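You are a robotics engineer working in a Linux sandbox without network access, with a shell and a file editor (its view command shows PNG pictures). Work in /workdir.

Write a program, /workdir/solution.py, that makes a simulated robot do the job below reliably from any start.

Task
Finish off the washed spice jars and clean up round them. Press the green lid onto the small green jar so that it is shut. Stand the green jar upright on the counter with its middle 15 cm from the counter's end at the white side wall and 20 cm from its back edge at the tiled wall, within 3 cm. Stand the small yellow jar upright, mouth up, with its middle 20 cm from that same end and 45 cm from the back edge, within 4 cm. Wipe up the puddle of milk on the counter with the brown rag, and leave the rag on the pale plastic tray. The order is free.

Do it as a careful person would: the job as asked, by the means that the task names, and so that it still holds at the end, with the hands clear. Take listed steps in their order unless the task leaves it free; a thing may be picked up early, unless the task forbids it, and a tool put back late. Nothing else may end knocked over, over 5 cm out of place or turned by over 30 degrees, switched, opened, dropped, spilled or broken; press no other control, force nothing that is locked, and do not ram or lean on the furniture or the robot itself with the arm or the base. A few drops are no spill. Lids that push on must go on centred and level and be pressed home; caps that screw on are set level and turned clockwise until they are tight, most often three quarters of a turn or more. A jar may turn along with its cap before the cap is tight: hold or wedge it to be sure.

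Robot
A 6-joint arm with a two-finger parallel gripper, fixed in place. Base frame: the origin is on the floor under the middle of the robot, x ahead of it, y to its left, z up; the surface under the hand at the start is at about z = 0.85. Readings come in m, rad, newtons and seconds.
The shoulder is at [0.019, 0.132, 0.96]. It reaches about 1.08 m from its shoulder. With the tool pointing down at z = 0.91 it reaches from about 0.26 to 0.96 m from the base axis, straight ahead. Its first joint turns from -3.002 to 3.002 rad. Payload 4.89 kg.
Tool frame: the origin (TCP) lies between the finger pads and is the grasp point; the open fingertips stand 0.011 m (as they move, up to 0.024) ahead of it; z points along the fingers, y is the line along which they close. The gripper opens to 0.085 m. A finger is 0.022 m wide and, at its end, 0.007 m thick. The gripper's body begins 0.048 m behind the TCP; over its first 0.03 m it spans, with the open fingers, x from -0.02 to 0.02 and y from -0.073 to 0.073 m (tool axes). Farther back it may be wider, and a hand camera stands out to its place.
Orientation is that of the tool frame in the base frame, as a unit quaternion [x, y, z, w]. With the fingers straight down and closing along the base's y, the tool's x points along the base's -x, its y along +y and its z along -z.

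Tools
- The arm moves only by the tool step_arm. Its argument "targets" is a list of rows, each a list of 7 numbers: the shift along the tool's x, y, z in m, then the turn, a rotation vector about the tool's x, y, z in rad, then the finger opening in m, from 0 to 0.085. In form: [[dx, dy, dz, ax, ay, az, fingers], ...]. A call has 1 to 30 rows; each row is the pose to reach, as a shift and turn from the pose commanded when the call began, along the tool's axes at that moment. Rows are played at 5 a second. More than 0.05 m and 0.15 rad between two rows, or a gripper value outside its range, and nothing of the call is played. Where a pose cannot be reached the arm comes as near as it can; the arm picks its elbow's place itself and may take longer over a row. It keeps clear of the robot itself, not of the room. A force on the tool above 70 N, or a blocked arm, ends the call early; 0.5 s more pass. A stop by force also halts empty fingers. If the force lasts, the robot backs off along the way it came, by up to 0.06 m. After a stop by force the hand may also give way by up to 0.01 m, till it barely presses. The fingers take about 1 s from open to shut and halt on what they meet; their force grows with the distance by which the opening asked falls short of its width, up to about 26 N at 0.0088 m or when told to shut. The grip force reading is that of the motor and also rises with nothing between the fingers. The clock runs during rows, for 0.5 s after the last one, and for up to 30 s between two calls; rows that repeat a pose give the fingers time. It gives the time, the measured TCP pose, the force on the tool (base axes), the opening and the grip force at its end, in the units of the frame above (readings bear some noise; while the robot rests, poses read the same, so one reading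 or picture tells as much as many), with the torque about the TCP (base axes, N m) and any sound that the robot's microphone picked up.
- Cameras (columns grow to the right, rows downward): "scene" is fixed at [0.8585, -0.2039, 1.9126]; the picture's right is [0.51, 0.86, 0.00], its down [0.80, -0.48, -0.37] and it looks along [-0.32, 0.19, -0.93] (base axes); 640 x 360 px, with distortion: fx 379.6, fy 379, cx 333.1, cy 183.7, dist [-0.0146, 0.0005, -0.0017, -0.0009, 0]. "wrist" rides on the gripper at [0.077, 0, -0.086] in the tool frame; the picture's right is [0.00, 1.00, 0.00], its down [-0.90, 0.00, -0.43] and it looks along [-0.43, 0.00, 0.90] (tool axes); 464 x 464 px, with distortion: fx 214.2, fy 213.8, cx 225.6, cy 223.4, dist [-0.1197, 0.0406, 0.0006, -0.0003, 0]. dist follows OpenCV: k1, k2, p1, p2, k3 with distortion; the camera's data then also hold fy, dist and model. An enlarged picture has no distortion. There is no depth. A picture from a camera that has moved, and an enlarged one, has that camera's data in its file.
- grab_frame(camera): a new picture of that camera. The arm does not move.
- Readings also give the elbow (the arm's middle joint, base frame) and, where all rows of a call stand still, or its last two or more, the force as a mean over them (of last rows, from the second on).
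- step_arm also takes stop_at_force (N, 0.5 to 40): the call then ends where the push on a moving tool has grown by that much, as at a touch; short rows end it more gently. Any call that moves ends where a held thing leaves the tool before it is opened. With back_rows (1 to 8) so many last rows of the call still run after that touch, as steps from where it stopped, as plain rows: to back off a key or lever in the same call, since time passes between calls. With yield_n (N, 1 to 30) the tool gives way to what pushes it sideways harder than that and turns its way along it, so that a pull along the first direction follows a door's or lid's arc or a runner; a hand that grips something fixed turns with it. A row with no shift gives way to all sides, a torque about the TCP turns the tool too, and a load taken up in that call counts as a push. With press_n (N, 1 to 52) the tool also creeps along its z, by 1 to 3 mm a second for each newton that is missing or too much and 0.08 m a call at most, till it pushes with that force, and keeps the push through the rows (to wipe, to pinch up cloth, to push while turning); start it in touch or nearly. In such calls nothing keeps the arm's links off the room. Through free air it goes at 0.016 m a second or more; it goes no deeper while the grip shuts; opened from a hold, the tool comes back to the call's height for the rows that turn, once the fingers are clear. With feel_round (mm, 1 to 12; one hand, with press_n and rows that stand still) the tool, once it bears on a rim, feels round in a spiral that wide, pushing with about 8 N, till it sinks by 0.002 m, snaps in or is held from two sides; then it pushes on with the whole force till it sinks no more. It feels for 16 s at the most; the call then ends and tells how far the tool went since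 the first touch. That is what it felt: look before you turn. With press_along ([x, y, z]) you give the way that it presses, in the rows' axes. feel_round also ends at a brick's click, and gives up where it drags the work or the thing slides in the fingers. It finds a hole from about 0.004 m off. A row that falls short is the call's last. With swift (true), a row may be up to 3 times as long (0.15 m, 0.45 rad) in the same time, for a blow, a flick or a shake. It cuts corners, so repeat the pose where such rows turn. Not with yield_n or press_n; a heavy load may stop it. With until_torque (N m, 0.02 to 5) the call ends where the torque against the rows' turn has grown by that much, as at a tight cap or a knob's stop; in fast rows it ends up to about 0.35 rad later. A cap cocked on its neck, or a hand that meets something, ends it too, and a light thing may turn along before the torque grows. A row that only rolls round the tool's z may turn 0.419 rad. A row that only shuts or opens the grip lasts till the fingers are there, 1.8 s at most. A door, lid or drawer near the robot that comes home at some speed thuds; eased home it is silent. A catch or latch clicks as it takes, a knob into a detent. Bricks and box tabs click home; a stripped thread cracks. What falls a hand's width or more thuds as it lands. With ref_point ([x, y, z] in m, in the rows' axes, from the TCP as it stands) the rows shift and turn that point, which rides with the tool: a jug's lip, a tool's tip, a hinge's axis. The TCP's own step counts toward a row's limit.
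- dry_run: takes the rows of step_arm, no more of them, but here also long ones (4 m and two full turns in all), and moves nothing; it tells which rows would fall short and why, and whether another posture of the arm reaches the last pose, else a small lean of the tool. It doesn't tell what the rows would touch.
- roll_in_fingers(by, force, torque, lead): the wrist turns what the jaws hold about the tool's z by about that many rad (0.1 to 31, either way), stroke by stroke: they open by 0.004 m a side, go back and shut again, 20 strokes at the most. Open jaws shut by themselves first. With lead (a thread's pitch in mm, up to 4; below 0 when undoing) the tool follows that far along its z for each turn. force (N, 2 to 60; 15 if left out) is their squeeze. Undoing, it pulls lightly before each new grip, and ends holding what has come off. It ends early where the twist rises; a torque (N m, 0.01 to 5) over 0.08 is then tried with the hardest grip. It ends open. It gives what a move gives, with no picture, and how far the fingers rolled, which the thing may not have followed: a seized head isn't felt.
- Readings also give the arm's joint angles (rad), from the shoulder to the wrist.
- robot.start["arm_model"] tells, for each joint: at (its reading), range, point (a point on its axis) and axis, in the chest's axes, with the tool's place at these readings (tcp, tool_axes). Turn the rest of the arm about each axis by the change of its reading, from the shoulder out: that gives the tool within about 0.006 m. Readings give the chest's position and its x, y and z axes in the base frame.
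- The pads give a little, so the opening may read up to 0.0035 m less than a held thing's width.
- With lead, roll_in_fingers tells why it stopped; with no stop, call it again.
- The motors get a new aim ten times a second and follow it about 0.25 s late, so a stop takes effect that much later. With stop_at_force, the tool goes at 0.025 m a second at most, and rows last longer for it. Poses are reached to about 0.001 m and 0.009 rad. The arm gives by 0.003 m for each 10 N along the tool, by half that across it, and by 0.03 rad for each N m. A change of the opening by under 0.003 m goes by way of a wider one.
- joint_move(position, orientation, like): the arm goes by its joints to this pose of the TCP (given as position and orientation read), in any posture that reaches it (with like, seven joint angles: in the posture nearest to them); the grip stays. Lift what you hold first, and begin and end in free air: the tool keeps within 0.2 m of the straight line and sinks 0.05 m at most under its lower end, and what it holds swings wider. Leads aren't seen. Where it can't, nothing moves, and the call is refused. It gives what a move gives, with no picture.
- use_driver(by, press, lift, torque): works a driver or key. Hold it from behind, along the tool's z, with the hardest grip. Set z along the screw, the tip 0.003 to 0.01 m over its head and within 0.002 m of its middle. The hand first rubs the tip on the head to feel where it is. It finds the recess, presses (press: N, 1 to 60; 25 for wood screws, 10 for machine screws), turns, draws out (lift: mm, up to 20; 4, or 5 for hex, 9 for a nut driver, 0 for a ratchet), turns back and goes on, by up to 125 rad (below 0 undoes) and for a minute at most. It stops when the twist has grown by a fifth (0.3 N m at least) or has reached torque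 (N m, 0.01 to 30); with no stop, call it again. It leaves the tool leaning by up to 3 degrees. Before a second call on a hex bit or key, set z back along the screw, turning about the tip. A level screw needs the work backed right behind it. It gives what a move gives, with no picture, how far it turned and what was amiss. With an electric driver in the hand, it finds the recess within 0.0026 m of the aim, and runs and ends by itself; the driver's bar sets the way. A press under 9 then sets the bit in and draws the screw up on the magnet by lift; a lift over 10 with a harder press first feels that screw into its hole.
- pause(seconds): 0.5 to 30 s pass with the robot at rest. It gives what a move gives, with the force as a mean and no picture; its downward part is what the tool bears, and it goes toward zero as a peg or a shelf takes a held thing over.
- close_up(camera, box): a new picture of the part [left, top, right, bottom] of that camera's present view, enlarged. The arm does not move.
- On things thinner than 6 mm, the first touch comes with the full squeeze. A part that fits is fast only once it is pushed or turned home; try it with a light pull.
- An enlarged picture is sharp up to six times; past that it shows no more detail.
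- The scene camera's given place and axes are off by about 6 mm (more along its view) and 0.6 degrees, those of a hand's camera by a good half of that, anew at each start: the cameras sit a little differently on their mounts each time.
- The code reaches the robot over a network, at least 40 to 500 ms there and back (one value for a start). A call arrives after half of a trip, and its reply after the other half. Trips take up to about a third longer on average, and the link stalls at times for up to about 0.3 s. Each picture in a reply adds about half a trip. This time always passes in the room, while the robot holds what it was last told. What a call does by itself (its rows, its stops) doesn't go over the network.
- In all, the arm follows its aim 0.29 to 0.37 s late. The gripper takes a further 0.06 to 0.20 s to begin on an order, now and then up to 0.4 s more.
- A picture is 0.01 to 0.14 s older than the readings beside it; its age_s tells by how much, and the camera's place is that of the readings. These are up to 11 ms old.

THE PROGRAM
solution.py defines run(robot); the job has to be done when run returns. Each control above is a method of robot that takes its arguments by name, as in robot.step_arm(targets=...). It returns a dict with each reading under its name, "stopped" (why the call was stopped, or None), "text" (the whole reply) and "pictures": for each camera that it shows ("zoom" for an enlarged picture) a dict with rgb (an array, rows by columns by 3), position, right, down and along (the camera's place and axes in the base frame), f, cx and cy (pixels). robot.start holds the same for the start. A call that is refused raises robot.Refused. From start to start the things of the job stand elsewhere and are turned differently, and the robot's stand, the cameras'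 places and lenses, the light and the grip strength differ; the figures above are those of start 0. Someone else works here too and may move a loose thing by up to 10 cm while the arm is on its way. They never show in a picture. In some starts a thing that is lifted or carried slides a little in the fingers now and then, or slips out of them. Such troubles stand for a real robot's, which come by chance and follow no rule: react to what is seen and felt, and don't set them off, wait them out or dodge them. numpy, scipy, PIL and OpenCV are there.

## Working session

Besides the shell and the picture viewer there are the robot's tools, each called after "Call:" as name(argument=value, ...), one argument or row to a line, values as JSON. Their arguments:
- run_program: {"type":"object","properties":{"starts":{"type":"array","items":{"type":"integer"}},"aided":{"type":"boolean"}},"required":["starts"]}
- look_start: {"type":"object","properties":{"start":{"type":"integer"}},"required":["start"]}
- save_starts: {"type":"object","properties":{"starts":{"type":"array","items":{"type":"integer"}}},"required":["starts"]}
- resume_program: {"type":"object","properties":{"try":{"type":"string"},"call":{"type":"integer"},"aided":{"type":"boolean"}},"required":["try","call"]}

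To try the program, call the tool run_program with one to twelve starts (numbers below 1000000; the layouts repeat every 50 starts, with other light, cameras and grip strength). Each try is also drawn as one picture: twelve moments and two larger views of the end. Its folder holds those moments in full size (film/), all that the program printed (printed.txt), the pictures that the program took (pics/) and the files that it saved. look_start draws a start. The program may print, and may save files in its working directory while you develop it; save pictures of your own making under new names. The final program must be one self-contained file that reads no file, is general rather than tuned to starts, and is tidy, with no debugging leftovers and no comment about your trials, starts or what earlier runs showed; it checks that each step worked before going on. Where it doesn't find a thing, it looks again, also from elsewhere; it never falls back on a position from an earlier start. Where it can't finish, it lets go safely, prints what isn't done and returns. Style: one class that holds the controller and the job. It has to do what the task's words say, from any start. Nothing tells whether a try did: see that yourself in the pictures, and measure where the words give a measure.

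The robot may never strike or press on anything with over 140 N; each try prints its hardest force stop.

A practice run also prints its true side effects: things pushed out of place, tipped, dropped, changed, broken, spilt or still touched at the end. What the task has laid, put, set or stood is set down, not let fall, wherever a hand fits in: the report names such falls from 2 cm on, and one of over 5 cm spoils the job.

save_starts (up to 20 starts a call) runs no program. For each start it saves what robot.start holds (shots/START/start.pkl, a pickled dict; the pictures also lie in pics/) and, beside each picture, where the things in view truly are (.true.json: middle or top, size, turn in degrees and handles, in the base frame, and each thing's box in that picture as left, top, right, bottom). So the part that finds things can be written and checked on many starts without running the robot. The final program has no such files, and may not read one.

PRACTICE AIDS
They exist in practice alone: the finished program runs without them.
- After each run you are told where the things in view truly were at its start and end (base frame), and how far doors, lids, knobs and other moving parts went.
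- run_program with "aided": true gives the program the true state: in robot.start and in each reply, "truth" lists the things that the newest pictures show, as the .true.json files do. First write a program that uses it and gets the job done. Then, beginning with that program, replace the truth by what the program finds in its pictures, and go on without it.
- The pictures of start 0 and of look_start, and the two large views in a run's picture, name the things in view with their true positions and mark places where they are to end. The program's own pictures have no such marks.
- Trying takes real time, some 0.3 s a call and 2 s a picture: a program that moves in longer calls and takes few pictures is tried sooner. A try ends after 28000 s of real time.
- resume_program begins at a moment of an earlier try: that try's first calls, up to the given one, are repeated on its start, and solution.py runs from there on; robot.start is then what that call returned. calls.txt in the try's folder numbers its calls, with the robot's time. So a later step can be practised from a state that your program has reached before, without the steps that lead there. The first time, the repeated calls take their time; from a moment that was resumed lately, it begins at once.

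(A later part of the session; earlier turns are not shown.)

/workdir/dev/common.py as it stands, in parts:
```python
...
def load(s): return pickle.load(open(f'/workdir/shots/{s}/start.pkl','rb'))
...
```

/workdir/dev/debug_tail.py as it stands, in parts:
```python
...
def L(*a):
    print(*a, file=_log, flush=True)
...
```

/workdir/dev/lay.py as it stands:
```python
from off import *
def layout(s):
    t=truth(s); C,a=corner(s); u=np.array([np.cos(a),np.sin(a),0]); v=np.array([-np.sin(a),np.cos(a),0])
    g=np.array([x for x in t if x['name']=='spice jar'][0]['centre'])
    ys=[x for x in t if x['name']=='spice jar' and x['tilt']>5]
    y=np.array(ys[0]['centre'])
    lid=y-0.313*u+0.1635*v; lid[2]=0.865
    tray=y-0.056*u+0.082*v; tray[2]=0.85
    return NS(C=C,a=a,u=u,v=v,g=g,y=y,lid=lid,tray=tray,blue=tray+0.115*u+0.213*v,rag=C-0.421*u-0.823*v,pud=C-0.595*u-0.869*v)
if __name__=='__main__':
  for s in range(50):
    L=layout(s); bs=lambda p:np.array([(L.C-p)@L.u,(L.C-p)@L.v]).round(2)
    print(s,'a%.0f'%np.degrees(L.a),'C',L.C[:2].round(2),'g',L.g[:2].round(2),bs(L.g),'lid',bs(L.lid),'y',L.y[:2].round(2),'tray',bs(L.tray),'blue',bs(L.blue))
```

```bash
cd /workdir && for s in 102 114; do echo "== $s"; grep -B14 -A24 "pick RAISED" runs/015_start$s/log.txt | cut -c1-250 | grep -v "plan_shift <kind\|^> shift"; done
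```

```text
== 102
< plan_shift <way=[[0.5903 0.1312 0.9049 0.2618 0.6981],[0.7434 0.1879 0.9049 0.2618 0.6981],[0.7434 0.1879 0.9049 0.2618 0.6981],[0.8964 0.2445 0.9049 0.2618 0.6981],[0.8964 0.2445 0.8849 0.2618 0.6981]] goal=<kind=shut jar centre=[0.902 0.246 0.882
> pick <kind=shut jar>
  #48 t83 n2  p[0.629, 0.0974, 1.0373] F[-0.2, 0.0, 0.7] w0.0850  ['mean force: [0.17, 0.01, 0.17]']
  #50 t87 n16  p[0.5674, 0.1252, 0.9491] F[0.0, -1.0, -1.2] w0.0850  
> still_there <kind=shut jar centre=[0.5959 0.1327 0.882 ] axis=[0. 0. 1.] top=0.939>
  #51 grab_frame pic 15
< still_there True  cpu 0.1
  #52 t89 n2  p[0.5675, 0.1248, 0.9509] F[0.1, 0.4, -0.7] w0.0850  
  #53 t92 n16 {'stop_at_force': 3} p[0.591, 0.1312, 0.8846] F[-0.2, 0.6, -0.3] w0.0850  
  #54 t95 n2  p[0.5909, 0.1312, 0.8847] F[-0.2, 0.8, -0.1] w0.0594  ['mean force: [-0.01, 0.04, 0.13]']
  #55 t96 n2  p[0.5909, 0.1312, 0.8847] F[0.5, 0.1, -0.6] w0.0852  ['mean force: [0.12, 0.19, -0.07]']
  #56 t98 n6  p[0.5676, 0.1245, 0.9498] F[0.0, -0.2, 1.1] w0.0852  
< pick RAISED RuntimeError('the fingers did not close on the shut jar')
< shift RAISED RuntimeError('the fingers did not close on the shut jar')
> put_away
  #57 t100 n4  p[0.5674, 0.1254, 1.0003] F[-0.6, 0.4, -0.1] w0.0852  
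> locate shut jar
  #59 t102 n9  p[0.6442, 0.1445, 1.0359] F[0.4, 0.3, 0.3] w0.0852  
  #60 grab_frame pic 16
  #61 close_up pic 17
< fits [<centre=[0.5958 0.1328 0.882 ] axis=[0. 0. 1.] score=0.928>,<centre=[0.5962 0.1283 0.879 ] axis=[-0.8135  0.5721  0.1045] score=0.398>] | truth spice jar err [0.8 0.8 0. ] tilt 0 cpu 1.1
< locate <kind=shut jar centre=[0.5958 0.1328 0.882 ] axis=[0. 0. 1.] top=0.939> | truth spice jar err [0.8 0.8 0. ] tilt 0 cpu 1.3
< plan_shift <way=[[0.5902 0.1313 0.9049 0.2618 0.6981],[0.7433 0.1879 0.9049 0.2618 0.6981],[0.7433 0.1879 0.9049 0.2618 0.6981],[0.8964 0.2445 0.9049 0.2618 0.6981],[0.8964 0.2445 0.8849 0.2618 0.6981]] goal=<kind=shut jar centre=[0.902 0.246 0.882
> pick <kind=shut jar>
  #64 t107 n10  p[0.5684, 0.125, 0.9518] F[0.5, 0.6, 0.0] w0.0852  
> still_there <kind=shut jar centre=[0.5958 0.1328 0.882 ] axis=[0. 0. 1.] top=0.939>
  #65 grab_frame pic 18
< still_there True  cpu 0.1
  #66 t108 n2  p[0.5671, 0.1255, 0.9496] F[-0.3, -0.7, 0.4] w0.0852  
  #67 t112 n15 {'stop_at_force': 3} p[0.5889, 0.131, 0.8849] F[0.5, -0.5, -0.4] w0.0852  
  #68 t114 n2  p[0.5888, 0.131, 0.8849] F[-0.1, 0.0, -0.2] w0.0576  ['mean force: [-0.04, 0.13, 0.17]']
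> set_down [[0.5902 0.1313 0.9049 0.2618 0.6981],[0.7433 0.1879 0.9049 0.2618 0.6981],[0.7433 0.1879 0.9049 0.2618 0.6981],[0.8964 0.2445 0.9049 0.2618 0.6981],[0.8964 0.2445 0.8849 0.2618 0.6981]] <kind=shut jar centre=[0.902 0.246 0.882] axis=[0. 0
  #69 t119 n21  p[0.897, 0.2443, 0.9029] F[0.0, 0.2, 0.2] w0.0574  
  #70 t120 n2  p[0.897, 0.2442, 0.9056] F[-0.3, 0.4, 0.3] w0.0574  
  #71 t123 n19 {'stop_at_force': 3} p[0.8957, 0.2452, 0.885] F[0.4, 1.1, 0.5] w0.0574 stopped in row 13: the force on the tool changed by as much as was asked; the commanded pose now lies on the row's line, as far along as the tool got ["stopped in r
== 114
< plan_shift <way=[[0.7257 0.1238 0.9049 0.2618 0.6981],[0.811  0.1601 0.9049 0.2618 0.6981],[0.811  0.1601 0.9049 0.2618 0.6981],[0.8964 0.1965 0.9049 0.2618 0.6981],[0.8964 0.1965 0.8849 0.2618 0.6981]] goal=<kind=shut jar centre=[0.902 0.198 0.882
> pick <kind=shut jar>
  #47 t76 n2  p[0.7681, 0.0883, 1.0346] F[1.0, 0.0, -0.2] w0.0852  ['mean force: [0.0, -0.14, 0.04]']
  #49 t80 n16  p[0.699, 0.1193, 0.9527] F[0.0, -0.3, 0.7] w0.0852  
> still_there <kind=shut jar centre=[0.7313 0.1253 0.882 ] axis=[0. 0. 1.] top=0.939>
  #50 grab_frame pic 15
< still_there True  cpu 0.1
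  #51 t81 n2  p[0.7033, 0.1171, 0.9505] F[0.1, 0.5, 0.4] w0.0852  
  #52 t85 n15 {'stop_at_force': 3} p[0.7264, 0.1233, 0.8839] F[0.1, -0.8, -0.3] w0.0852  
  #53 t87 n2  p[0.7262, 0.1234, 0.8841] F[0.1, 0.0, -0.3] w0.0591  ['mean force: [-0.01, 0.03, 0.4]']
  #54 t88 n2  p[0.7262, 0.1234, 0.8841] F[0.3, 0.1, 0.2] w0.0851  ['mean force: [-0.07, 0.03, 0.02]']
  #55 t90 n6  p[0.7027, 0.1169, 0.9486] F[-1.1, 0.2, 0.7] w0.0851  
< pick RAISED RuntimeError('the fingers did not close on the shut jar')
< shift RAISED RuntimeError('the fingers did not close on the shut jar')
> put_away
  #56 t92 n4  p[0.7018, 0.117, 1.0001] F[-1.0, 0.1, 0.6] w0.0851  
> locate shut jar
  #58 t94 n9  p[0.7798, 0.1383, 1.0367] F[0.3, -0.2, -0.1] w0.0851  
  #59 grab_frame pic 16
  #60 close_up pic 17
< fits [<centre=[0.7311 0.1254 0.882 ] axis=[0. 0. 1.] score=0.927>,<centre=[0.7293 0.1297 0.879 ] axis=[-0.6601 -0.7439  0.1045] score=0.408>] | truth spice jar err [0.1 0.4 0. ] tilt 0 cpu 1.2
< locate <kind=shut jar centre=[0.7311 0.1254 0.882 ] axis=[0. 0. 1.] top=0.939> | truth spice jar err [0.1 0.4 0. ] tilt 0 cpu 1.5
< plan_shift <way=[[0.7255 0.1239 0.9049 0.2618 0.6981],[0.8109 0.1602 0.9049 0.2618 0.6981],[0.8109 0.1602 0.9049 0.2618 0.6981],[0.8964 0.1965 0.9049 0.2618 0.6981],[0.8964 0.1965 0.8849 0.2618 0.6981]] goal=<kind=shut jar centre=[0.902 0.198 0.882
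> pick <kind=shut jar>
  #63 t99 n10  p[0.7044, 0.118, 0.9504] F[0.0, 0.1, -0.1] w0.0851  
> still_there <kind=shut jar centre=[0.7311 0.1254 0.882 ] axis=[0. 0. 1.] top=0.939>
  #64 grab_frame pic 18
< still_there True  cpu 0.1
  #65 t100 n2  p[0.7025, 0.1172, 0.9503] F[0.5, -0.4, 0.6] w0.0851  
  #66 t104 n15 {'stop_at_force': 3} p[0.7233, 0.1249, 0.8858] F[-0.1, 0.4, 0.0] w0.0851  
  #67 t105 n2  p[0.7257, 0.1235, 0.8846] F[-0.3, 0.0, 0.9] w0.0851  
  #68 t107 n2  p[0.7256, 0.1236, 0.8848] F[0.5, -0.5, 0.3] w0.0582  ['mean force: [-0.06, 0.19, 0.18]']
> set_down [[0.7255 0.1239 0.9049 0.2618 0.6981],[0.8109 0.1602 0.9049 0.2618 0.6981],[0.8109 0.1602 0.9049 0.2618 0.6981],[0.8964 0.1965 0.9049 0.2618 0.6981],[0.8964 0.1965 0.8849 0.2618 0.6981]] <kind=shut jar centre=[0.902 0.198 0.882] axis=[0. 0
  #69 t110 n13  p[0.8978, 0.1968, 0.9044] F[0.6, -0.3, -0.5] w0.0582  
  #70 t111 n2  p[0.8959, 0.1958, 0.9045] F[-0.6, 0.1, -0.1] w0.0582  
```

```bash
cd /workdir && grep -E "^(>|<) (wipe|milk_left|still_there F|.*RAISED|survey)" runs/015_start108/log.txt | cut -c1-120 | tr '\n' ';'; echo; grep -c fits runs/015_start*/log.txt; grep -E "^< (fits|locate)" runs/015_start108/log.txt | cut -c1-260
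```

```text
> survey;> wipe arr(406, 3);> milk_left [ 0.5018 -0.4581  0.85  ];< milk_left []  cpu 0.2;> wipe arr(406, 3);> milk_left [ 0.5018 -0.4581  0.85  ];< milk_left []  cpu 0.4;
runs/015_start101/log.txt:10
runs/015_start102/log.txt:11
runs/015_start104/log.txt:11
runs/015_start106/log.txt:11
runs/015_start107/log.txt:10
runs/015_start108/log.txt:11
runs/015_start109/log.txt:10
runs/015_start111/log.txt:9
runs/015_start112/log.txt:10
runs/015_start113/log.txt:11
runs/015_start114/log.txt:11
runs/015_start115/log.txt:10
< fits [<centre=[0.5917 0.225  0.882 ] axis=[0. 0. 1.] score=0.854>,<centre=[0.5903 0.2209 0.883 ] axis=[ 0.  0. -1.] score=0.388>] | truth spice jar err [0.7 1.  0. ] tilt 0 cpu 1.4
< locate <kind=green jar centre=[0.5917 0.225  0.882 ] axis=[0. 0. 1.] top=0.915> | truth spice jar err [0.7 1.  0. ] tilt 0 cpu 1.7
< fits [<centre=[ 0.4048 -0.0196  0.865 ] axis=[0. 0. 1.] score=0.842>,<centre=[ 0.4077 -0.022   0.8631] axis=[ 0.5686 -0.2361 -0.788 ] score=0.511>] | truth jar lid err [0.8 0.4 0. ] tilt 0 cpu 1.2
< locate <kind=green lid centre=[ 0.4048 -0.0196  0.865 ] axis=[0. 0. 1.] top=0.880> | truth jar lid err [0.8 0.4 0. ] tilt 0 cpu 1.5
< fits [<centre=[0.5917 0.2244 0.882 ] axis=[0. 0. 1.] score=0.866>,<centre=[0.586  0.2277 0.8776] axis=[0.6776 0.7346 0.0349] score=0.392>] | truth spice jar err [0.7 0.4 0. ] tilt 0 cpu 1.4
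< locate <kind=green jar centre=[0.5917 0.2244 0.882 ] axis=[0. 0. 1.] top=0.915> | truth spice jar err [0.7 0.4 0. ] tilt 0 cpu 2.0
< fits [<centre=[0.5927 0.2223 0.882 ] axis=[0. 0. 1.] score=0.927>,<centre=[0.5894 0.2163 0.879 ] axis=[ 0.7401 -0.6643  0.1045] score=0.459>] | truth spice jar err [0.7 0.3 0. ] tilt 0 cpu 1.4
< locate <kind=shut jar centre=[0.5927 0.2223 0.882 ] axis=[0. 0. 1.] top=0.939> | truth spice jar err [0.7 0.3 0. ] tilt 0 cpu 1.7
< fits [<centre=[0.9021 0.2456 0.882 ] axis=[0. 0. 1.] score=0.927>,<centre=[0.9039 0.2388 0.879 ] axis=[-0.9004 -0.4224  0.1045] score=0.487>] | truth spice jar err [ 0.1 -0.4  0. ] tilt 0 cpu 1.4
< locate <kind=shut jar centre=[0.9021 0.2456 0.882 ] axis=[0. 0. 1.] top=0.939> | truth spice jar err [ 0.1 -0.4  0. ] tilt 0 cpu 1.7
< fits [<centre=[ 0.7166 -0.1834  0.8806] axis=[ 0.963  -0.2673  0.0349] score=0.809>,<centre=[ 0.7178 -0.1838  0.8806] axis=[-0.9727  0.2295  0.0349] score=0.590>] | truth spice jar err [-0.4  0.6  1.6] tilt 88 cpu 1.1
< locate <kind=yellow jar centre=[ 0.7166 -0.1834  0.8806] axis=[ 0.963  -0.2673  0.0349] top=0.911> | truth spice jar err [-0.4  0.6  1.6] tilt 88 cpu 1.3
< fits [<centre=[ 0.7159 -0.1801  0.8806] axis=[ 0.9994 -0.0036  0.0349] score=0.807>,<centre=[ 0.718  -0.1802  0.8806] axis=[-0.9967 -0.0739  0.0349] score=0.575>] | truth spice jar err [-0.1  0.9  0.6] tilt 88 cpu 1.2
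< locate <kind=yellow jar centre=[ 0.7159 -0.1801  0.8806] axis=[ 0.9994 -0.0036  0.0349] top=0.911> | truth spice jar err [-0.1  0.9  0.6] tilt 88 cpu 1.4
< fits [<centre=[ 0.7157 -0.1764  0.8806] axis=[0.9991 0.0244 0.0349] score=0.807>,<centre=[ 0.7175 -0.1766  0.8806] axis=[-0.9957 -0.0856  0.0349] score=0.559>] | truth spice jar err [-0.3  0.6  0.6] tilt 88 cpu 1.4
< locate <kind=yellow jar centre=[ 0.7157 -0.1764  0.8806] axis=[0.9991 0.0244 0.0349] top=0.911> | truth spice jar err [-0.3  0.6  0.6] tilt 88 cpu 1.6
< fits [<centre=[0.6548 0.1968 0.882 ] axis=[0. 0. 1.] score=0.858>,<centre=[0.6506 0.1956 0.883 ] axis=[ 0.  0. -1.] score=0.333>] | truth spice jar err [ 0.8 -0.2  0. ] tilt 0 cpu 1.3
< locate <kind=yellow jar centre=[0.6548 0.1968 0.882 ] axis=[0. 0. 1.] top=0.915> | truth spice jar err [ 0.8 -0.2  0. ] tilt 0 cpu 1.6
< locate <kind=rag centre=[ 0.682 -0.42   0.86 ] axis=[0. 0. 1.] top=0.872> | truth rag err [3. 3. 4.] tilt None cpu 0.2
< locate <kind=rag centre=[ 0.658 -0.108  0.863] axis=[0. 0. 1.] top=0.875> | truth rag err [-0. -4. -1.] tilt None cpu 0.2
< fits [<centre=[0.9021 0.2455 0.882 ] axis=[0. 0. 1.] score=0.927>,<centre=[0.9014 0.2471 0.879 ] axis=[-0.9178  0.3831  0.1045] score=0.437>] | truth spice jar err [ 0.1 -0.5  0. ] tilt 0 cpu 1.8
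< locate <kind=shut jar centre=[0.9021 0.2455 0.882 ] axis=[0. 0. 1.] top=0.939> | truth spice jar err [ 0.1 -0.5  0. ] tilt 0 cpu 2.1
< fits [<centre=[0.6548 0.197  0.882 ] axis=[0. 0. 1.] score=0.857>,<centre=[0.6503 0.1958 0.883 ] axis=[ 0.  0. -1.] score=0.368>] | truth spice jar err [ 0.8 -0.   0. ] tilt 0 cpu 0.9
< locate <kind=yellow jar centre=[0.6548 0.197  0.882 ] axis=[0. 0. 1.] top=0.915> | truth spice jar err [ 0.8 -0.   0. ] tilt 0 cpu 1.1
< locate <kind=rag centre=[ 0.658 -0.108  0.863] axis=[0. 0. 1.] top=0.875> | truth rag err [-0. -4. -1.] tilt None cpu 0.2
```

```bash
cd /workdir && awk '/> locate yellow jar/{f=1} /> pick_rag/{f=0} f' runs/015_start108/log.txt | grep -v "^< fits\|locate" | cut -c1-330 | grep -v "^  #.* t[0-9]" | head -90
```

```text
  #69 grab_frame pic 18
  #70 close_up pic 19
> shift <kind=yellow jar centre=[ 0.7166 -0.1834  0.8806] axis=[ 0.963  -0.2673  0.0349] top=0.911> [<kind=yellow jar centre=[0.652 0.196 0.882] axis=[0. 0. 1.] top=0.915>,<kind=yellow jar centre=[0.6645 0.196  0.882 ] axis=[0. 0. 1.] top=0.915>,<kind=yellow jar centre=[0.652  0.2085 0.882 ] axis=[0. 0. 1.] top=0.915>,<kind=yell
> plan_shift <kind=yellow jar centre=[ 0.7166 -0.1834  0.8806] axis=[ 0.963  -0.2673  0.0349] top=0.911> <kind=yellow jar centre=[ 0.7166 -0.1834  0.8806] axis=[0.9994 0.     0.0349] top=0.911>
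< plan_shift <way=[[ 0.7226 -0.1851  0.9048 -0.2708 -0.0524],[ 0.7227 -0.1843  0.9048 -0.1354 -0.0524],[ 0.7227 -0.1843  0.9048 -0.1354 -0.0524],[ 0.7228 -0.1834  0.9048  0.     -0.0524],[ 0.7228 -0.1834  0.8848  0.     -0.0524]] goal=<kind=yellow jar centre=[ 0.7166 -0.1834  0.8806] axis=[0.9994 0.     0.0349] top=0.911>>  cpu 
> pick <kind=yellow jar>
> still_there <kind=yellow jar centre=[ 0.7166 -0.1834  0.8806] axis=[ 0.963  -0.2673  0.0349] top=0.911>
  #74 grab_frame pic 20
< still_there True  cpu 0.1
> set_down [[ 0.7226 -0.1851  0.9048 -0.2708 -0.0524],[ 0.7227 -0.1843  0.9048 -0.1354 -0.0524],[ 0.7227 -0.1843  0.9048 -0.1354 -0.0524],[ 0.7228 -0.1834  0.9048  0.     -0.0524],[ 0.7228 -0.1834  0.8848  0.     -0.0524]] <kind=yellow jar centre=[ 0.7166 -0.1834  0.8806] axis=[0.9994 0.     0.0349] top=0.911>
  #83 grab_frame pic 21
  #84 close_up pic 22
> shift <kind=yellow jar centre=[ 0.7159 -0.1801  0.8806] axis=[ 0.9994 -0.0036  0.0349] top=0.911> [<kind=yellow jar centre=[0.652 0.196 0.882] axis=[0. 0. 1.] top=0.915>,<kind=yellow jar centre=[0.6645 0.196  0.882 ] axis=[0. 0. 1.] top=0.915>,<kind=yellow jar centre=[0.652  0.2085 0.882 ] axis=[0. 0. 1.] top=0.915>,<kind=yell
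> plan_shift <kind=yellow jar centre=[ 0.7159 -0.1801  0.8806] axis=[ 0.9994 -0.0036  0.0349] top=0.911> <kind=yellow jar centre=[0.652 0.196 0.882] axis=[0. 0. 1.] top=0.915>
  #85 dry would fall short: row 10, 11, 12, 13 (row 10: joint 6 at its end (1 is at the shoulder); short by 0.001 m and 0.454 rad; another posture of the arm reaches the last pose)
  #86 dry would fall short: row 10, 11, 12, 13 (row 10: joint 6 at its end (1 is at the shoulder); short by 0.001 m and 0.454 rad; another posture of the arm reaches the last pose)
  #87 dry would fall short: row 10, 11, 12, 13 (row 10: joint 6 at its end (1 is at the shoulder); short by 0.001 m and 0.454 rad; another posture of the arm reaches the last pose)
  #88 dry would fall short: row 10, 11, 12, 13 (row 10: joint 6 at its end (1 is at the shoulder); short by 0.002 m and 0.471 rad; another posture of the arm reaches the last pose)
  #89 dry would fall short: row 10, 11, 12, 13 (row 10: joint 6 at its end (1 is at the shoulder); short by 0.002 m and 0.471 rad; another posture of the arm reaches the last pose)
  #90 dry would fall short: row 10, 11, 12, 13 (row 10: joint 6 at its end (1 is at the shoulder); short by 0.001 m and 0.454 rad; another posture of the arm reaches the last pose)
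  #91 dry would fall short: row 10, 11, 12, 13 (row 10: joint 6 at its end (1 is at the shoulder); short by 0.001 m and 0.454 rad; another posture of the arm reaches the last pose)
  #92 dry would fall short: row 8, 9, 10, 11 (row 8: joint 6 at its end (1 is at the shoulder); short by 0.002 m and 0.454 rad; another posture of the arm reaches the last pose)
< plan_shift None  cpu 3.8
> plan_shift <kind=yellow jar centre=[ 0.7159 -0.1801  0.8806] axis=[ 0.9994 -0.0036  0.0349] top=0.911> <kind=yellow jar centre=[0.6645 0.196  0.882 ] axis=[0. 0. 1.] top=0.915>
  #93 dry would fall short: row 10, 11, 12, 13 (row 10: joint 6 at its end (1 is at the shoulder); short by 0.001 m and 0.454 rad; another posture of the arm reaches the last pose)
  #94 dry would fall short: row 10, 11, 12, 13 (row 10: joint 6 at its end (1 is at the shoulder); short by 0.001 m and 0.454 rad; another posture of the arm reaches the last pose)
  #95 dry would fall short: row 10, 11, 12, 13 (row 10: joint 6 at its end (1 is at the shoulder); short by 0.001 m and 0.454 rad; another posture of the arm reaches the last pose)
  #96 dry would fall short: row 10, 11, 12, 13 (row 10: joint 6 at its end (1 is at the shoulder); short by 0.002 m and 0.471 rad; another posture of the arm reaches the last pose)
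  #97 dry would fall short: row 10, 11, 12, 13 (row 10: joint 6 at its end (1 is at the shoulder); short by 0.002 m and 0.471 rad; another posture of the arm reaches the last pose)
  #98 dry would fall short: row 10, 11, 12, 13 (row 10: joint 6 at its end (1 is at the shoulder); short by 0.001 m and 0.454 rad; another posture of the arm reaches the last pose)
  #99 dry would fall short: row 8, 9, 10, 11 (row 8: joint 6 at its end (1 is at the shoulder); short by 0.002 m and 0.454 rad; another posture of the arm reaches the last pose)
< plan_shift None  cpu 3.5
> plan_shift <kind=yellow jar centre=[ 0.7159 -0.1801  0.8806] axis=[ 0.9994 -0.0036  0.0349] top=0.911> <kind=yellow jar centre=[0.652  0.2085 0.882 ] axis=[0. 0. 1.] top=0.915>
  #100 dry would fall short: row 10, 11, 12, 13 (row 10: joint 6 at its end (1 is at the shoulder); short by 0.001 m and 0.454 rad; another posture of the arm reaches the last pose)
  #101 dry would fall short: row 10, 11, 12, 13 (row 10: joint 6 at its end (1 is at the shoulder); short by 0.001 m and 0.454 rad; another posture of the arm reaches the last pose)
  #102 dry would fall short: row 10, 11, 12, 13 (row 10: joint 6 at its end (1 is at the shoulder); short by 0.002 m and 0.471 rad; another posture of the arm reaches the last pose)
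  #103 dry would fall short: row 10, 11, 12, 13 (row 10: joint 6 at its end (1 is at the shoulder); short by 0.001 m and 0.454 rad; another posture of the arm reaches the last pose)
  #104 dry would fall short: row 10, 11, 12, 13 (row 10: joint 6 at its end (1 is at the shoulder); short by 0.001 m and 0.454 rad; another posture of the arm reaches the last pose)
  #105 dry would fall short: row 10, 11, 12, 13 (row 10: joint 6 at its end (1 is at the shoulder); short by 0.002 m and 0.471 rad; another posture of the arm reaches the last pose)
  #106 dry would fall short: row 10, 11, 12, 13 (row 10: joint 6 at its end (1 is at the shoulder); short by 0.001 m and 0.454 rad; another posture of the arm reaches the last pose)
  #107 dry would fall short: row 10, 11, 12, 13 (row 10: joint 6 at its end (1 is at the shoulder); short by 0.001 m and 0.454 rad; another posture of the arm reaches the last pose)
  #108 dry would fall short: row 10, 11, 12, 13 (row 10: joint 6 at its end (1 is at the shoulder); short by 0.002 m and 0.471 rad; another posture of the arm reaches the last pose)
< plan_shift None  cpu 1.6
> plan_shift <kind=yellow jar centre=[ 0.7159 -0.1801  0.8806] axis=[ 0.9994 -0.0036  0.0349] top=0.911> <kind=yellow jar centre=[0.6395 0.196  0.882 ] axis=[0. 0. 1.] top=0.915>
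  #109 dry would fall short: row 10, 11, 12, 13 (row 10: joint 6 at its end (1 is at the shoulder); short by 0.001 m and 0.454 rad; another posture of the arm reaches the last pose)
  #110 dry would fall short: row 10, 11, 12, 13 (row 10: joint 6 at its end (1 is at the shoulder); short by 0.001 m and 0.454 rad; another posture of the arm reaches the last pose)
  #111 dry would fall short: row 10, 11, 12, 13 (row 10: joint 6 at its end (1 is at the shoulder); short by 0.001 m and 0.454 rad; another posture of the arm reaches the last pose)
  #112 dry would fall short: row 10, 11, 12, 13 (row 10: joint 6 at its end (1 is at the shoulder); short by 0.002 m and 0.471 rad; another posture of the arm reaches the last pose)
  #113 dry would fall short: row 10, 11, 12, 13 (row 10: joint 6 at its end (1 is at the shoulder); short by 0.002 m and 0.471 rad; another posture of the arm reaches the last pose)
  #114 dry would fall short: row 10, 11, 12, 13 (row 10: joint 6 at its end (1 is at the shoulder); short by 0.001 m and 0.454 rad; another posture of the arm reaches the last pose)
  #115 dry would fall short: row 10, 11, 12, 13 (row 10: joint 6 at its end (1 is at the shoulder); short by 0.001 m and 0.454 rad; another posture of the arm reaches the last pose)
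  #116 dry would fall short: row 10, 11, 12, 13 (row 10: joint 6 at its end (1 is at the shoulder); short by 0.001 m and 0.454 rad; another posture of the arm reaches the last pose)
  #117 dry would fall short: row 8, 9, 10, 11 (row 8: joint 6 at its end (1 is at the shoulder); short by 0.002 m and 0.454 rad; another posture of the arm reaches the last pose)
< plan_shift None  cpu 3.6
> plan_shift <kind=yellow jar centre=[ 0.7159 -0.1801  0.8806] axis=[ 0.9994 -0.0036  0.0349] top=0.911> <kind=yellow jar centre=[0.652  0.1835 0.882 ] axis=[0. 0. 1.] top=0.915>
  #118 dry would fall short: row 10, 11, 12, 13 (row 10: joint 6 at its end (1 is at the shoulder); short by 0.001 m and 0.454 rad; another posture of the arm reaches the last pose)
  #119 dry would fall short: row 10, 11, 12, 13 (row 10: joint 6 at its end (1 is at the shoulder); short by 0.001 m and 0.454 rad; another posture of the arm reaches the last pose)
  #120 dry would fall short: row 10, 11, 12, 13 (row 10: joint 6 at its end (1 is at the shoulder); short by 0.002 m and 0.471 rad; another posture of the arm reaches the last pose)
  #121 dry would fall short: row 10, 11, 12, 13 (row 10: joint 6 at its end (1 is at the shoulder); short by 0.001 m and 0.454 rad; another posture of the arm reaches the last pose)
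  #122 dry would fall short: row 10, 11, 12, 13 (row 10: joint 6 at its end (1 is at the shoulder); short by 0.001 m and 0.454 rad; another posture of the arm reaches the last pose)
  #123 dry would fall short: row 10, 11, 12, 13 (row 10: joint 6 at its end (1 is at the shoulder); short by 0.001 m and 0.454 rad; another posture of the arm reaches the last pose)
  #124 dry would fall short: row 8, 9, 10, 11 (row 8: joint 6 at its end (1 is at the shoulder); short by 0.002 m and 0.454 rad; another posture of the arm reaches the last pose)
  #125 dry would fall short: row 8, 9, 10, 11 (row 8: joint 6 at its end (1 is at the shoulder); short by 0.003 m and 0.471 rad; another posture of the arm reaches the last pose)
< plan_shift None  cpu 2.0
> plan_shift <kind=yellow jar centre=[ 0.7159 -0.1801  0.8806] axis=[ 0.9994 -0.0036  0.0349] top=0.911> <kind=yellow jar centre=[ 0.7159 -0.1801  0.885 ] axis=[0. 0. 1.] top=0.918>
  #126 dry would fall short: row 14, 15, 16, 17, 18, 19, 20, 21, 22, 23, 24, 25, 26, 27, 28, 29 (row 14: joint 6 at its end (1 is at the shoulder); short by 0.001 m and 0.454 rad; another posture of the arm reaches the last pose)
  #127 dry would fall short: row 14, 15, 16, 17, 18 (row 14: joint 6 at its end (1 is at the shoulder); short by 0.001 m and 0.454 rad; another posture of the arm reaches the last pose)
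  #128 dry would fall short: row 14, 15, 16, 17, 18 (row 14: joint 6 at its end (1 is at the shoulder); short by 0.002 m and 0.471 rad; another posture of the arm reaches the last pose)
  #129 dry would fall short: row 14, 15, 16, 17, 18 (row 14: joint 6 at its end (1 is at the shoulder); short by 0.001 m and 0.454 rad; another posture of the arm reaches the last pose)
  #130 dry would fall short: row 14, 15, 16, 17, 18, 19, 20, 21, 22, 23, 24, 25, 26, 27, 28, 29 (row 14: joint 6 at its end (1 is at the shoulder); short by 0.002 m and 0.471 rad; another posture of the arm reaches the last pose)
  #131 dry would fall short: row 14, 15, 16, 17, 18 (row 14: joint 6 at its end (1 is at the shoulder); short by 0.001 m and 0.454 rad; another posture of the arm reaches the last pose)
  #132 dry would fall short: row 14, 15, 16, 17, 18 (row 14: joint 6 at its end (1 is at the shoulder); short by 0.001 m and 0.454 rad; another posture of the arm reaches the last pose)
  #133 dry would fall short: row 10, 11, 12, 13 (row 10: joint 6 at its end (1 is at the shoulder); short by 0.001 m and 0.454 rad; another posture of the arm reaches the last pose)
  #134 dry would fall short: row 10, 11, 12, 13 (row 10: joint 6 at its end (1 is at the shoulder); short by 0.001 m and 0.454 rad; another posture of the arm reaches the last pose)
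  #135 dry would fall short: row 14, 15, 16, 17, 18 (row 14: joint 6 at its end (1 is at the shoulder); short by 0.002 m and 0.471 rad; another posture of the arm reaches the last pose)
  #136 dry would fall short: row 10, 11, 12, 13 (row 10: joint 6 at its end (1 is at the shoulder); short by 0.001 m and 0.454 rad; another posture of the arm reaches the last pose)
  #137 dry would fall short: row 8, 9, 10, 11 (row 8: joint 6 at its end (1 is at the shoulder); short by 0.002 m and 0.454 rad; another posture of the arm reaches the last pose)
< plan_shift None  cpu 0.4
> plan_shift <kind=yellow jar centre=[ 0.7159 -0.1801  0.8806] axis=[ 0.9994 -0.0036  0.0349] top=0.911> <kind=yellow jar centre=[ 0.7159 -0.1801  0.8806] axis=[0.9994 0.     0.0349] top=0.911>
< plan_shift <way=[[ 0.7221 -0.1801  0.9048 -0.0036 -0.0524],[ 0.7221 -0.1801  0.9048 -0.0018 -0.0524],[ 0.7221 -0.1801  0.9048 -0.0018 -0.0524],[ 0.7221 -0.1801  0.9048  0.     -0.0524],[ 0.7221 -0.1801  0.8848  0.     -0.0524]] goal=<kind=yellow jar centre=[ 0.7159 -0.1801  0.8806] axis=[0.9994 0.     0.0349] top=0.911>>  cpu 
> pick <kind=yellow jar>
> still_there <kind=yellow jar centre=[ 0.7159 -0.1801  0.8806] axis=[ 0.9994 -0.0036  0.0349] top=0.911>
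  #141 grab_frame pic 23
< still_there True  cpu 0.1
> set_down [[ 0.7221 -0.1801  0.9048 -0.0036 -0.0524],[ 0.7221 -0.1801  0.9048 -0.0018 -0.0524],[ 0.7221 -0.1801  0.9048 -0.0018 -0.0524],[ 0.7221 -0.1801  0.9048  0.     -0.0524],[ 0.7221 -0.1801  0.8848  0.     -0.0524]] <kind=yellow jar centre=[ 0.7159 -0.1801  0.8806] axis=[0.9994 0.     0.0349] top=0.911>
  #152 grab_frame pic 24
  #153 close_up pic 25
> shift <kind=yellow jar centre=[ 0.7157 -0.1764  0.8806] axis=[0.9991 0.0244 0.0349] top=0.911> [<kind=yellow jar centre=[0.652 0.196 0.882] axis=[0. 0. 1.] top=0.915>,<kind=yellow jar centre=[0.6645 0.196  0.882 ] axis=[0. 0. 1.] top=0.915>,<kind=yellow jar centre=[0.652  0.2085 0.882 ] axis=[0. 0. 1.] top=0.915>,<kind=yellow 
> plan_shift <kind=yellow jar centre=[ 0.7157 -0.1764  0.8806] axis=[0.9991 0.0244 0.0349] top=0.911> <kind=yellow jar centre=[0.652 0.196 0.882] axis=[0. 0. 1.] top=0.915>
< plan_shift <way=[[ 0.7239 -0.1762  0.9592 -3.1172  0.576 ],[ 0.6865  0.0091  0.9592 -2.8676 -0.192 ],[ 0.6865  0.0091  0.9592 -2.8676 -0.192 ],[ 0.6492  0.1944  0.9592 -2.618  -0.9599],[ 0.6492  0.1944  0.8903 -2.618  -0.9599]] goal=<kind=yellow jar centre=[0.652 0.196 0.882] axis=[0. 0. 1.] top=0.915>>  cpu 0.3
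```

```bash
cd /workdir && cat > dev/sumr.py <<'EOF'
import sys,re,glob,os
for p in sorted(glob.glob(f'/workdir/runs/{sys.argv[1]}*/log.txt'),key=lambda p:int(re.search(r'start(\d+)',p).group(1))):
    s=open(p).read(); L=s.split('\n'); out=[]
    for i,l in enumerate(L):
        if l.startswith('> pick <'):
            kind=re.search(r'kind=([a-z ]+)',l).group(1); j=i+1
            while not (L[j].startswith('> set_down') or L[j].startswith('> locate green jar [') or 'RAISED' in L[j]) and j<len(L)-1: j+=1
            w=[m for x in L[i:j] for m in re.findall(r' w(0\.\d+)',x)]
            out.append(kind[:1]+kind.split()[-1][0]+':'+(w[-1][3:] if w else '?'))
    mf=max((abs(float(x)) for m in re.findall(r' F\[(.*?)\]',s) for x in m.split(',')),default=0)
    print(p.split('/')[-2],' '.join(out),'| dry',s.count(' dry '),'none',s.count('plan_shift None'),'wipes',s.count('> wipe '),'surveys',s.count('> survey'),'raised',s.count('RAISED'),'stillF',s.count('still_there False'),'maxF',mf, 'heard',re.findall(r"heard: ([a-z, ]+)",s))
EOF
python3 dev/sumr.py 014; python3 dev/sumr.py 015; cat dev/p1.py
```

```text
014_start3 gl:147 sj:577 yj:547 | dry 1 none 0 wipes 2 surveys 1 raised 0 stillF 0 maxF 8.3 heard ['snap']
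014_start5 gl:149 gl:150 sj:581 yj:543 yj:548 | dry 32 none 3 wipes 2 surveys 1 raised 1 stillF 0 maxF 7.1 heard ['snap']
014_start16 gj:551 gl:151 sj:642 yj:547 yj:545 | dry 9 none 1 wipes 2 surveys 1 raised 0 stillF 0 maxF 7.2 heard ['snap']
014_start20 gj:546 gl:146 sj:557 yj:543 yj:551 | dry 13 none 3 wipes 2 surveys 1 raised 0 stillF 0 maxF 7.4 heard ['snap']
014_start22 gl:153 sj:583 yj:542 | dry 7 none 0 wipes 2 surveys 1 raised 0 stillF 0 maxF 7.8 heard ['snap']
014_start29 gl:154 sj:544 yj:547 | dry 9 none 0 wipes 2 surveys 1 raised 0 stillF 0 maxF 7.3 heard ['snap']
015_start101 gl:148 sj:581 yj:549 yj:548 | dry 7 none 1 wipes 2 surveys 1 raised 0 stillF 0 maxF 7.7 heard ['snap']
015_start102 gl:148 sj:852 sj:576 yj:539 yj:547 | dry 5 none 2 wipes 3 surveys 1 raised 2 stillF 0 maxF 9.7 heard ['snap']
015_start104 gj:554 gl:150 sj:579 yj:549 yj:545 | dry 1 none 0 wipes 2 surveys 1 raised 0 stillF 0 maxF 6.9 heard ['snap']
015_start106 gj:550 gl:146 sj:567 yj:544 yj:543 | dry 4 none 0 wipes 2 surveys 1 raised 0 stillF 0 maxF 7.4 heard ['snap']
015_start107 gl:148 sj:572 yj:541 yj:543 | dry 2 none 1 wipes 2 surveys 1 raised 0 stillF 0 maxF 7.0 heard ['snap', 'pop', 'snap']
015_start108 gl:147 sj:584 yj:542 yj:550 yj:552 | dry 54 none 6 wipes 2 surveys 1 raised 0 stillF 0 maxF 6.9 heard ['snap']
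015_start109 gl:148 sj:575 yj:544 yj:551 | dry 4 none 1 wipes 2 surveys 1 raised 0 stillF 0 maxF 8.1 heard ['snap', 'pop', 'snap']
015_start111 gl:148 sj:544 yj:549 | dry 1 none 0 wipes 2 surveys 1 raised 0 stillF 0 maxF 8.1 heard ['snap']
015_start112 gl:149 sj:580 yj:544 yj:549 | dry 7 none 1 wipes 2 surveys 1 raised 0 stillF 0 maxF 6.8 heard ['snap']
015_start113 gj:549 gl:152 sj:632 yj:546 yj:545 | dry 1 none 0 wipes 2 surveys 1 raised 0 stillF 0 maxF 6.7 heard ['snap']
015_start114 gl:147 sj:851 sj:582 yj:537 yj:548 | dry 9 none 2 wipes 2 surveys 1 raised 2 stillF 0 maxF 7.4 heard ['snap']
015_start115 gl:147 sj:570 yj:541 yj:544 | dry 1 none 0 wipes 2 surveys 1 raised 0 stillF 0 maxF 7.1 heard ['snap', 'pop', 'snap']
from lay import *
import sys
def fake(s):
    j=job(s); L=layout(s)
    j.robot.dry_run=lambda targets:{}
    j.counter=NS(corner=L.C,axes=j.level_axes(L.a),angle=L.a,depth=0.8)
    j.tray=NS(centre=L.tray,half=np.array([0.146,0.184]),axes=j.level_axes(L.a-0.05))
    az=L.a+np.radians(-16)
    j.things={'green jar':j.resting('green jar',L.g),'green lid':j.resting('green lid',L.lid),'rag':j.resting('rag',L.rag),'yellow jar':j.resting('yellow jar',L.y,j.level_axes(az)@[0.9993,0,0.037])}
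    j.others=[NS(centre=L.blue,radius=.037,top=.94),NS(centre=L.tray+0.039*L.u+0.108*L.v,radius=.037,top=.89)]
    j.milk=j.grid(L.pud,0.04,0.004,0.85).reshape(-1,3)
    j.pose=sol.HOME.copy(); j.axes=j.tool_axes(j.pose)
    def pick(load): thing,pose=load.origin,load.pose; j.out+=' w%d'%(load.width*1000); j.out+=' P(y%d l%d)'%tuple(np.degrees(pose[3:]-[L.a,0])); del j.things[thing.kind]; j.pose=pose
    def set_down(way,goal):
        j.out+='->(y%d l%d h%.3f sw%.2f)'%(*np.degrees(way[-1][3:]-[L.a,0]),way[1][2]-0.88,np.linalg.norm((way[1]-(way[0]+way[3])/2)[:2]))+('' if goal.axis[2]>.9 else 'LIE%s'%(goal.centre[:2].round(2)))
        j.placed.add(goal.kind); j.things[goal.kind]=goal; j.pose=j.backed_off(way[-1]); j.axes=j.tool_axes(j.pose)
    j.pick=pick; j.set_down=set_down; j.locate=lambda k,*a:j.things[k]; j.out=''
    def press(jar):
        g=j.grips(j.lid_over(jar)); j.pose=j.raised(g.poses[np.argmin(g.costs+0.06*abs(g.poses[:,3]-j.pose[3]))],0.07); j.shut=True; del j.things['green jar']; j.things['shut jar']=j.resting('shut jar',jar.centre); j.axes=j.tool_axes(j.pose)
    j.press_lid=press
    return j,L
if __name__=='__main__':
  for s in ([int(x) for x in sys.argv[1:]] or range(50)):
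    j,L=fake(s); t=time.time()
    for step in (j.shut_green_jar,lambda:j.stand_at_goal('shut jar'),lambda:j.stand_at_goal('yellow jar')):
        try:
            for k in range(5):
                if step(): break
            else: j.out+=' LOOP'
        except (RuntimeError,KeyError) as e: j.out+=' FAIL '+str(e)
        j.out+=' |'
    print(s,j.out,'%.1fs'%(time.time()-t),flush=True)
```

```bash
cd /workdir && for s in 107 109 115; do echo == $s; grep -B3 -A3 "pop" runs/015_start$s/log.txt | cut -c1-420; done; echo; grep -h "feel_round" runs/01[45]*/log.txt | sed 's/stopped in row 10: it sank and bears again, or is held from two sides; the commanded pose is now the measured one/SANK/g' | cut -c1-260
```

```text
== 107
< still_there True  cpu 0.1
  #52 t89 n2  p[0.7313, 0.1345, 0.951] F[0.3, -0.6, -0.4] w0.0851  
  #53 t93 n16 {'stop_at_force': 3} p[0.7381, 0.158, 0.8849] F[0.1, -0.7, -1.0] w0.0851  
  #54 t95 n2  p[0.7381, 0.1579, 0.885] F[-0.7, 0.1, 0.6] w0.0572  ['mean force: [0.11, 0.02, 0.32]', 'heard: pop']
> set_down [[ 0.7373  0.1573  0.9049 -1.8326 -0.6981],[ 0.8196  0.2003  0.9049 -1.8326 -0.6981],[ 0.8196  0.2003  0.9049 -1.8326 -0.6981],[ 0.902   0.2433  0.9049 -1.8326 -0.6981],[ 0.902   0.2433  0.8849 -1.8326 -0.6981]] <kind=shut jar centre=[0.9035 0.2489 0.882 ] axis=[0. 0. 1.] top=0.939>
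  #55 t98 n12  p[0.9007, 0.2436, 0.9056] F[0.3, -0.5, -0.3] w0.0572  
  #56 t100 n2  p[0.9018, 0.2436, 0.9048] F[0.9, 0.6, -0.6] w0.0570  
== 109
< still_there True  cpu 0.1
  #51 t78 n2  p[0.7395, 0.1104, 0.95] F[0.7, 0.0, 0.2] w0.0853  
  #52 t82 n15 {'stop_at_force': 3} p[0.7618, 0.1165, 0.8842] F[1.0, 0.7, 0.3] w0.0853  
  #53 t84 n2  p[0.7617, 0.1164, 0.8843] F[-0.6, -0.5, -0.1] w0.0575  ['mean force: [-0.03, -0.09, -0.01]', 'heard: pop']
> set_down [[0.7622 0.1162 0.9049 0.2618 0.6981],[0.8293 0.1544 0.9049 0.2618 0.6981],[0.8293 0.1544 0.9049 0.2618 0.6981],[0.8964 0.1925 0.9049 0.2618 0.6981],[0.8964 0.1925 0.8849 0.2618 0.6981]] <kind=shut jar centre=[0.902 0.194 0.882] axis=[0. 0. 1.] top=0.939>
  #54 t87 n11  p[0.8963, 0.192, 0.9047] F[0.2, 0.3, 0.4] w0.0575  
  #55 t91 n19 {'stop_at_force': 3} p[0.8972, 0.192, 0.8846] F[0.7, -0.3, 1.9] w0.0569 stopped in row 14: the force on the tool changed by as much as was asked; the commanded pose now lies on the row's line, as far along as the tool got ["stopped in row 14: the force on the tool changed by as much as was asked; the commanded pose now lies on the row's line, as far along as the tool got"]
== 115
  #49 grab_frame pic 15
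< still_there True  cpu 0.1
  #50 t87 n16 {'stop_at_force': 3} p[0.4856, 0.2476, 0.8839] F[-0.4, 0.2, -0.1] w0.0852  
  #51 t89 n2  p[0.4856, 0.2475, 0.884] F[-1.3, -0.1, -0.4] w0.0570  ['mean force: [0.02, -0.1, 0.02]', 'heard: pop']
> set_down [[ 0.4848  0.2472  0.9349 -1.5708 -0.6981],[ 0.6914  0.2697  0.9349 -1.5708 -0.6981],[ 0.6914  0.2697  0.9349 -1.5708 -0.6981],[ 0.898   0.2922  0.9349 -1.5708 -0.6981],[ 0.898   0.2922  0.8849 -1.5708 -0.6981]] <kind=shut jar centre=[0.898 0.298 0.882] axis=[0. 0. 1.] top=0.939>
  #52 t96 n26  p[0.8974, 0.293, 0.9375] F[0.2, 0.9, -0.7] w0.0570  
  #53 t97 n2  p[0.8979, 0.2921, 0.9343] F[1.2, 0.5, 0.0] w0.0569  

  #57 t116 n10 {'press_n': 30, 'feel_round': 4} p[0.7758, 0.1949, 0.9457] F[-0.7, 0.6, 4.2] w0.0151 SANK ['mean force: [-0.07, -0.37, 10.87]', 'the tool went since the first touch: [0.0007, 0.0009, -0.0054]', 'heard: snap', 'SANK']
  #54 t118 n10 {'press_n': 30, 'feel_round': 4} p[0.8674, 0.1721, 0.9452] F[0.3, 1.2, 6.0] w0.0144  ['mean force: [-0.06, -0.13, 7.77]', 'the tool went since the first touch: [-0.0002, -0.0003, -0.0012]']
  #40 t84 n10 {'press_n': 30, 'feel_round': 4} p[0.5309, 0.026, 0.9455] F[-0.2, 0.1, 3.3] w0.0153 SANK ['mean force: [-0.7, -0.1, 8.19]', 'the tool went since the first touch: [0.0026, -0.0037, -0.0056]', 'heard: snap', 'SANK']
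  #41 t65 n10 {'press_n': 30, 'feel_round': 4} p[0.2744, 0.0965, 0.9456] F[-0.1, 0.8, 2.2] w0.0154 SANK ['mean force: [-1.24, 0.53, 8.69]', 'the tool went since the first touch: [-0.0005, 0.0003, -0.005]', 'heard: snap', 'SANK']
  #38 t67 n10 {'press_n': 30, 'feel_round': 4} p[0.3395, 0.2437, 0.9455] F[0.0, -0.9, 2.0] w0.0147 SANK ['mean force: [-0.32, -0.85, 9.15]', 'the tool went since the first touch: [-0.0002, -0.0004, -0.0046]', 'heard: snap', 'SANK']
  #60 t113 n10 {'press_n': 30, 'feel_round': 4} p[0.532, 0.1842, 0.9457] F[-1.5, -0.3, 4.7] w0.0145 SANK ['mean force: [-0.44, -1.33, 9.37]', 'the tool went since the first touch: [0.0016, -0.0006, -0.0015]', 'heard: snap', 'SANK']
  #40 t60 n10 {'press_n': 30, 'feel_round': 4} p[0.5284, 0.147, 0.9457] F[0.6, 0.0, 1.6] w0.0143 SANK ['mean force: [-0.95, -0.28, 8.39]', 'the tool went since the first touch: [-0.0008, 0.0001, -0.0051]', 'heard: snap', 'SANK']
  #40 t74 n10 {'press_n': 30, 'feel_round': 4} p[0.5938, 0.1321, 0.9455] F[2.0, -0.9, 9.7] w0.0144  ['mean force: [-0.12, -0.15, 7.82]', 'the tool went since the first touch: [-0.001, -0.0002, -0.0004]']
  #56 t99 n10 {'press_n': 30, 'feel_round': 4} p[0.5503, 0.2154, 0.9455] F[-0.1, 0.0, 3.0] w0.0150 SANK ['mean force: [-0.37, -0.47, 8.0]', 'the tool went since the first touch: [0.0016, -0.0039, -0.0048]', 'heard: snap', 'SANK']
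  #56 t110 n10 {'press_n': 30, 'feel_round': 4} p[0.6058, 0.211, 0.9453] F[-0.2, -0.4, 2.5] w0.0144 SANK ['mean force: [0.5, -0.83, 9.19]', 'the tool went since the first touch: [0.0012, -0.0003, -0.0042]', 'heard: snap', 'SANK']
  #40 t72 n10 {'press_n': 30, 'feel_round': 4} p[0.7386, 0.1621, 0.9467] F[-0.9, 0.5, 3.9] w0.0148 SANK ['mean force: [-0.83, -0.44, 8.41]', 'the tool went since the first touch: [0.0011, -0.0008, -0.005]', 'heard: snap', 'SANK']
  #41 t71 n10 {'press_n': 30, 'feel_round': 4} p[0.592, 0.2223, 0.9456] F[-0.3, 0.2, 1.9] w0.0147 SANK ['mean force: [-1.05, -0.13, 7.81]', 'the tool went since the first touch: [-0.0014, -0.0022, -0.0053]', 'heard: snap', 'SANK']
  #39 t63 n10 {'press_n': 30, 'feel_round': 4} p[0.7683, 0.117, 0.9464] F[-0.5, 0.4, 0.8] w0.0148 stopped in row 9: it sank and bears again, or is held from two sides; the commanded pose is now the measured one ['mean force: [-1.08, 0.13, 8.61]', 'the tool wen
  #40 t78 n10 {'press_n': 30, 'feel_round': 4} p[0.3379, 0.1921, 0.9454] F[-0.9, -1.0, 8.1] w0.0144  ['mean force: [-0.04, -0.23, 7.8]', 'the tool went since the first touch: [0.0003, 0.0002, -0.0006]']
  #39 t66 n10 {'press_n': 30, 'feel_round': 4} p[0.5324, 0.0998, 0.9464] F[-0.3, 0.3, 3.0] w0.0149 SANK ['mean force: [-0.88, 0.16, 7.9]', 'the tool went since the first touch: [-0.0004, 0.0004, -0.0011]', 'heard: snap', 'SANK']
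  #52 t91 n10 {'press_n': 30, 'feel_round': 4} p[0.6218, 0.2267, 0.9454] F[0.0, 0.1, 3.3] w0.0152 SANK ['mean force: [-0.64, -0.05, 8.34]', 'the tool went since the first touch: [-0.0003, 0.0006, -0.0015]', 'heard: snap', 'SANK']
  #39 t66 n10 {'press_n': 30, 'feel_round': 4} p[0.7307, 0.1247, 0.9457] F[0.0, 1.1, 2.9] w0.0147 SANK ['mean force: [-0.83, -0.19, 8.12]', 'the tool went since the first touch: [-0.0011, -0.0029, -0.0049]', 'heard: snap', 'SANK']
  #38 t67 n10 {'press_n': 30, 'feel_round': 4} p[0.4849, 0.2525, 0.9456] F[-0.4, -0.2, 1.9] w0.0147 SANK ['mean force: [-0.9, -0.81, 8.48]', 'the tool went since the first touch: [-0.0012, 0.0, -0.0049]', 'heard: snap', 'SANK']
```

```bash
cd /workdir && for s in 107 109 115; do echo == $s; grep -A9 "pop" runs/015_start$s/log.txt | grep snap | cut -c1-200; done; for f in runs/01[45]*/log.txt; do python3 - $f <<'EOF'
import sys,re
L=open(sys.argv[1]).read().split('\n')
for i,l in enumerate(L):
    if l.startswith('> set_down') and 'kind=shut jar' in l:
        lean=float(re.search(r'\[\[(.*?)\]',l).group(1).split()[-1]); print(sys.argv[1].split('/')[1],'lean %.0f'%(lean*57.3),re.search(r' w(0\.\d+)',L[i-1]).group(1),'pop' in L[i-1])
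EOF
done; python3 - <<'EOF'
import pickle
d=pickle.load(open('/workdir/runs/015_start107/log.pkl','rb')); print([k for k in d['start']])
EOF
grep -n "heard" -r runs/015_start107/calls.txt | head
```

```text
== 107
  #58 t105 n2  p[0.9031, 0.2444, 0.8852] F[0.0, 0.0, -0.4] w0.0853  ['mean force: [0.08, 0.0, 0.07]', 'heard: snap']
== 109
  #56 t92 n2  p[0.8972, 0.192, 0.8846] F[-0.1, 1.2, 0.5] w0.0851  ['mean force: [-0.01, -0.04, 0.29]', 'heard: snap']
== 115
  #55 t103 n21 {'stop_at_force': 3} p[0.8979, 0.2924, 0.8843] F[-1.1, -0.3, 1.0] w0.0569 stopped in row 16: the force on the tool changed by as much as was asked; the commanded pose now lies on the ro
014_start16 lean 15 0.0642 False
014_start20 lean -40 0.0557 False
014_start22 lean 40 0.0583 False
014_start29 lean -40 0.0544 False
014_start3 lean -40 0.0577 False
014_start5 lean 40 0.0581 False
015_start101 lean 40 0.0581 False
015_start102 lean 40 0.0576 False
015_start104 lean 40 0.0579 False
015_start106 lean 40 0.0567 False
015_start107 lean -40 0.0572 True
015_start108 lean -40 0.0584 False
015_start109 lean 40 0.0575 True
015_start111 lean -40 0.0544 False
015_start112 lean 40 0.0580 False
015_start113 lean 5 0.0632 False
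015_start114 lean 40 0.0582 False
015_start115 lean -40 0.0570 True
['stopped', 'text', 'clock', 'position', 'orientation', 'ft_force', 'wrist_torque', 'grip_width', 'gripper_force', 'joint angles', 'elbow', 'chest position', 'chest axes', 'truth', 'pictures', 'arm_model']
```

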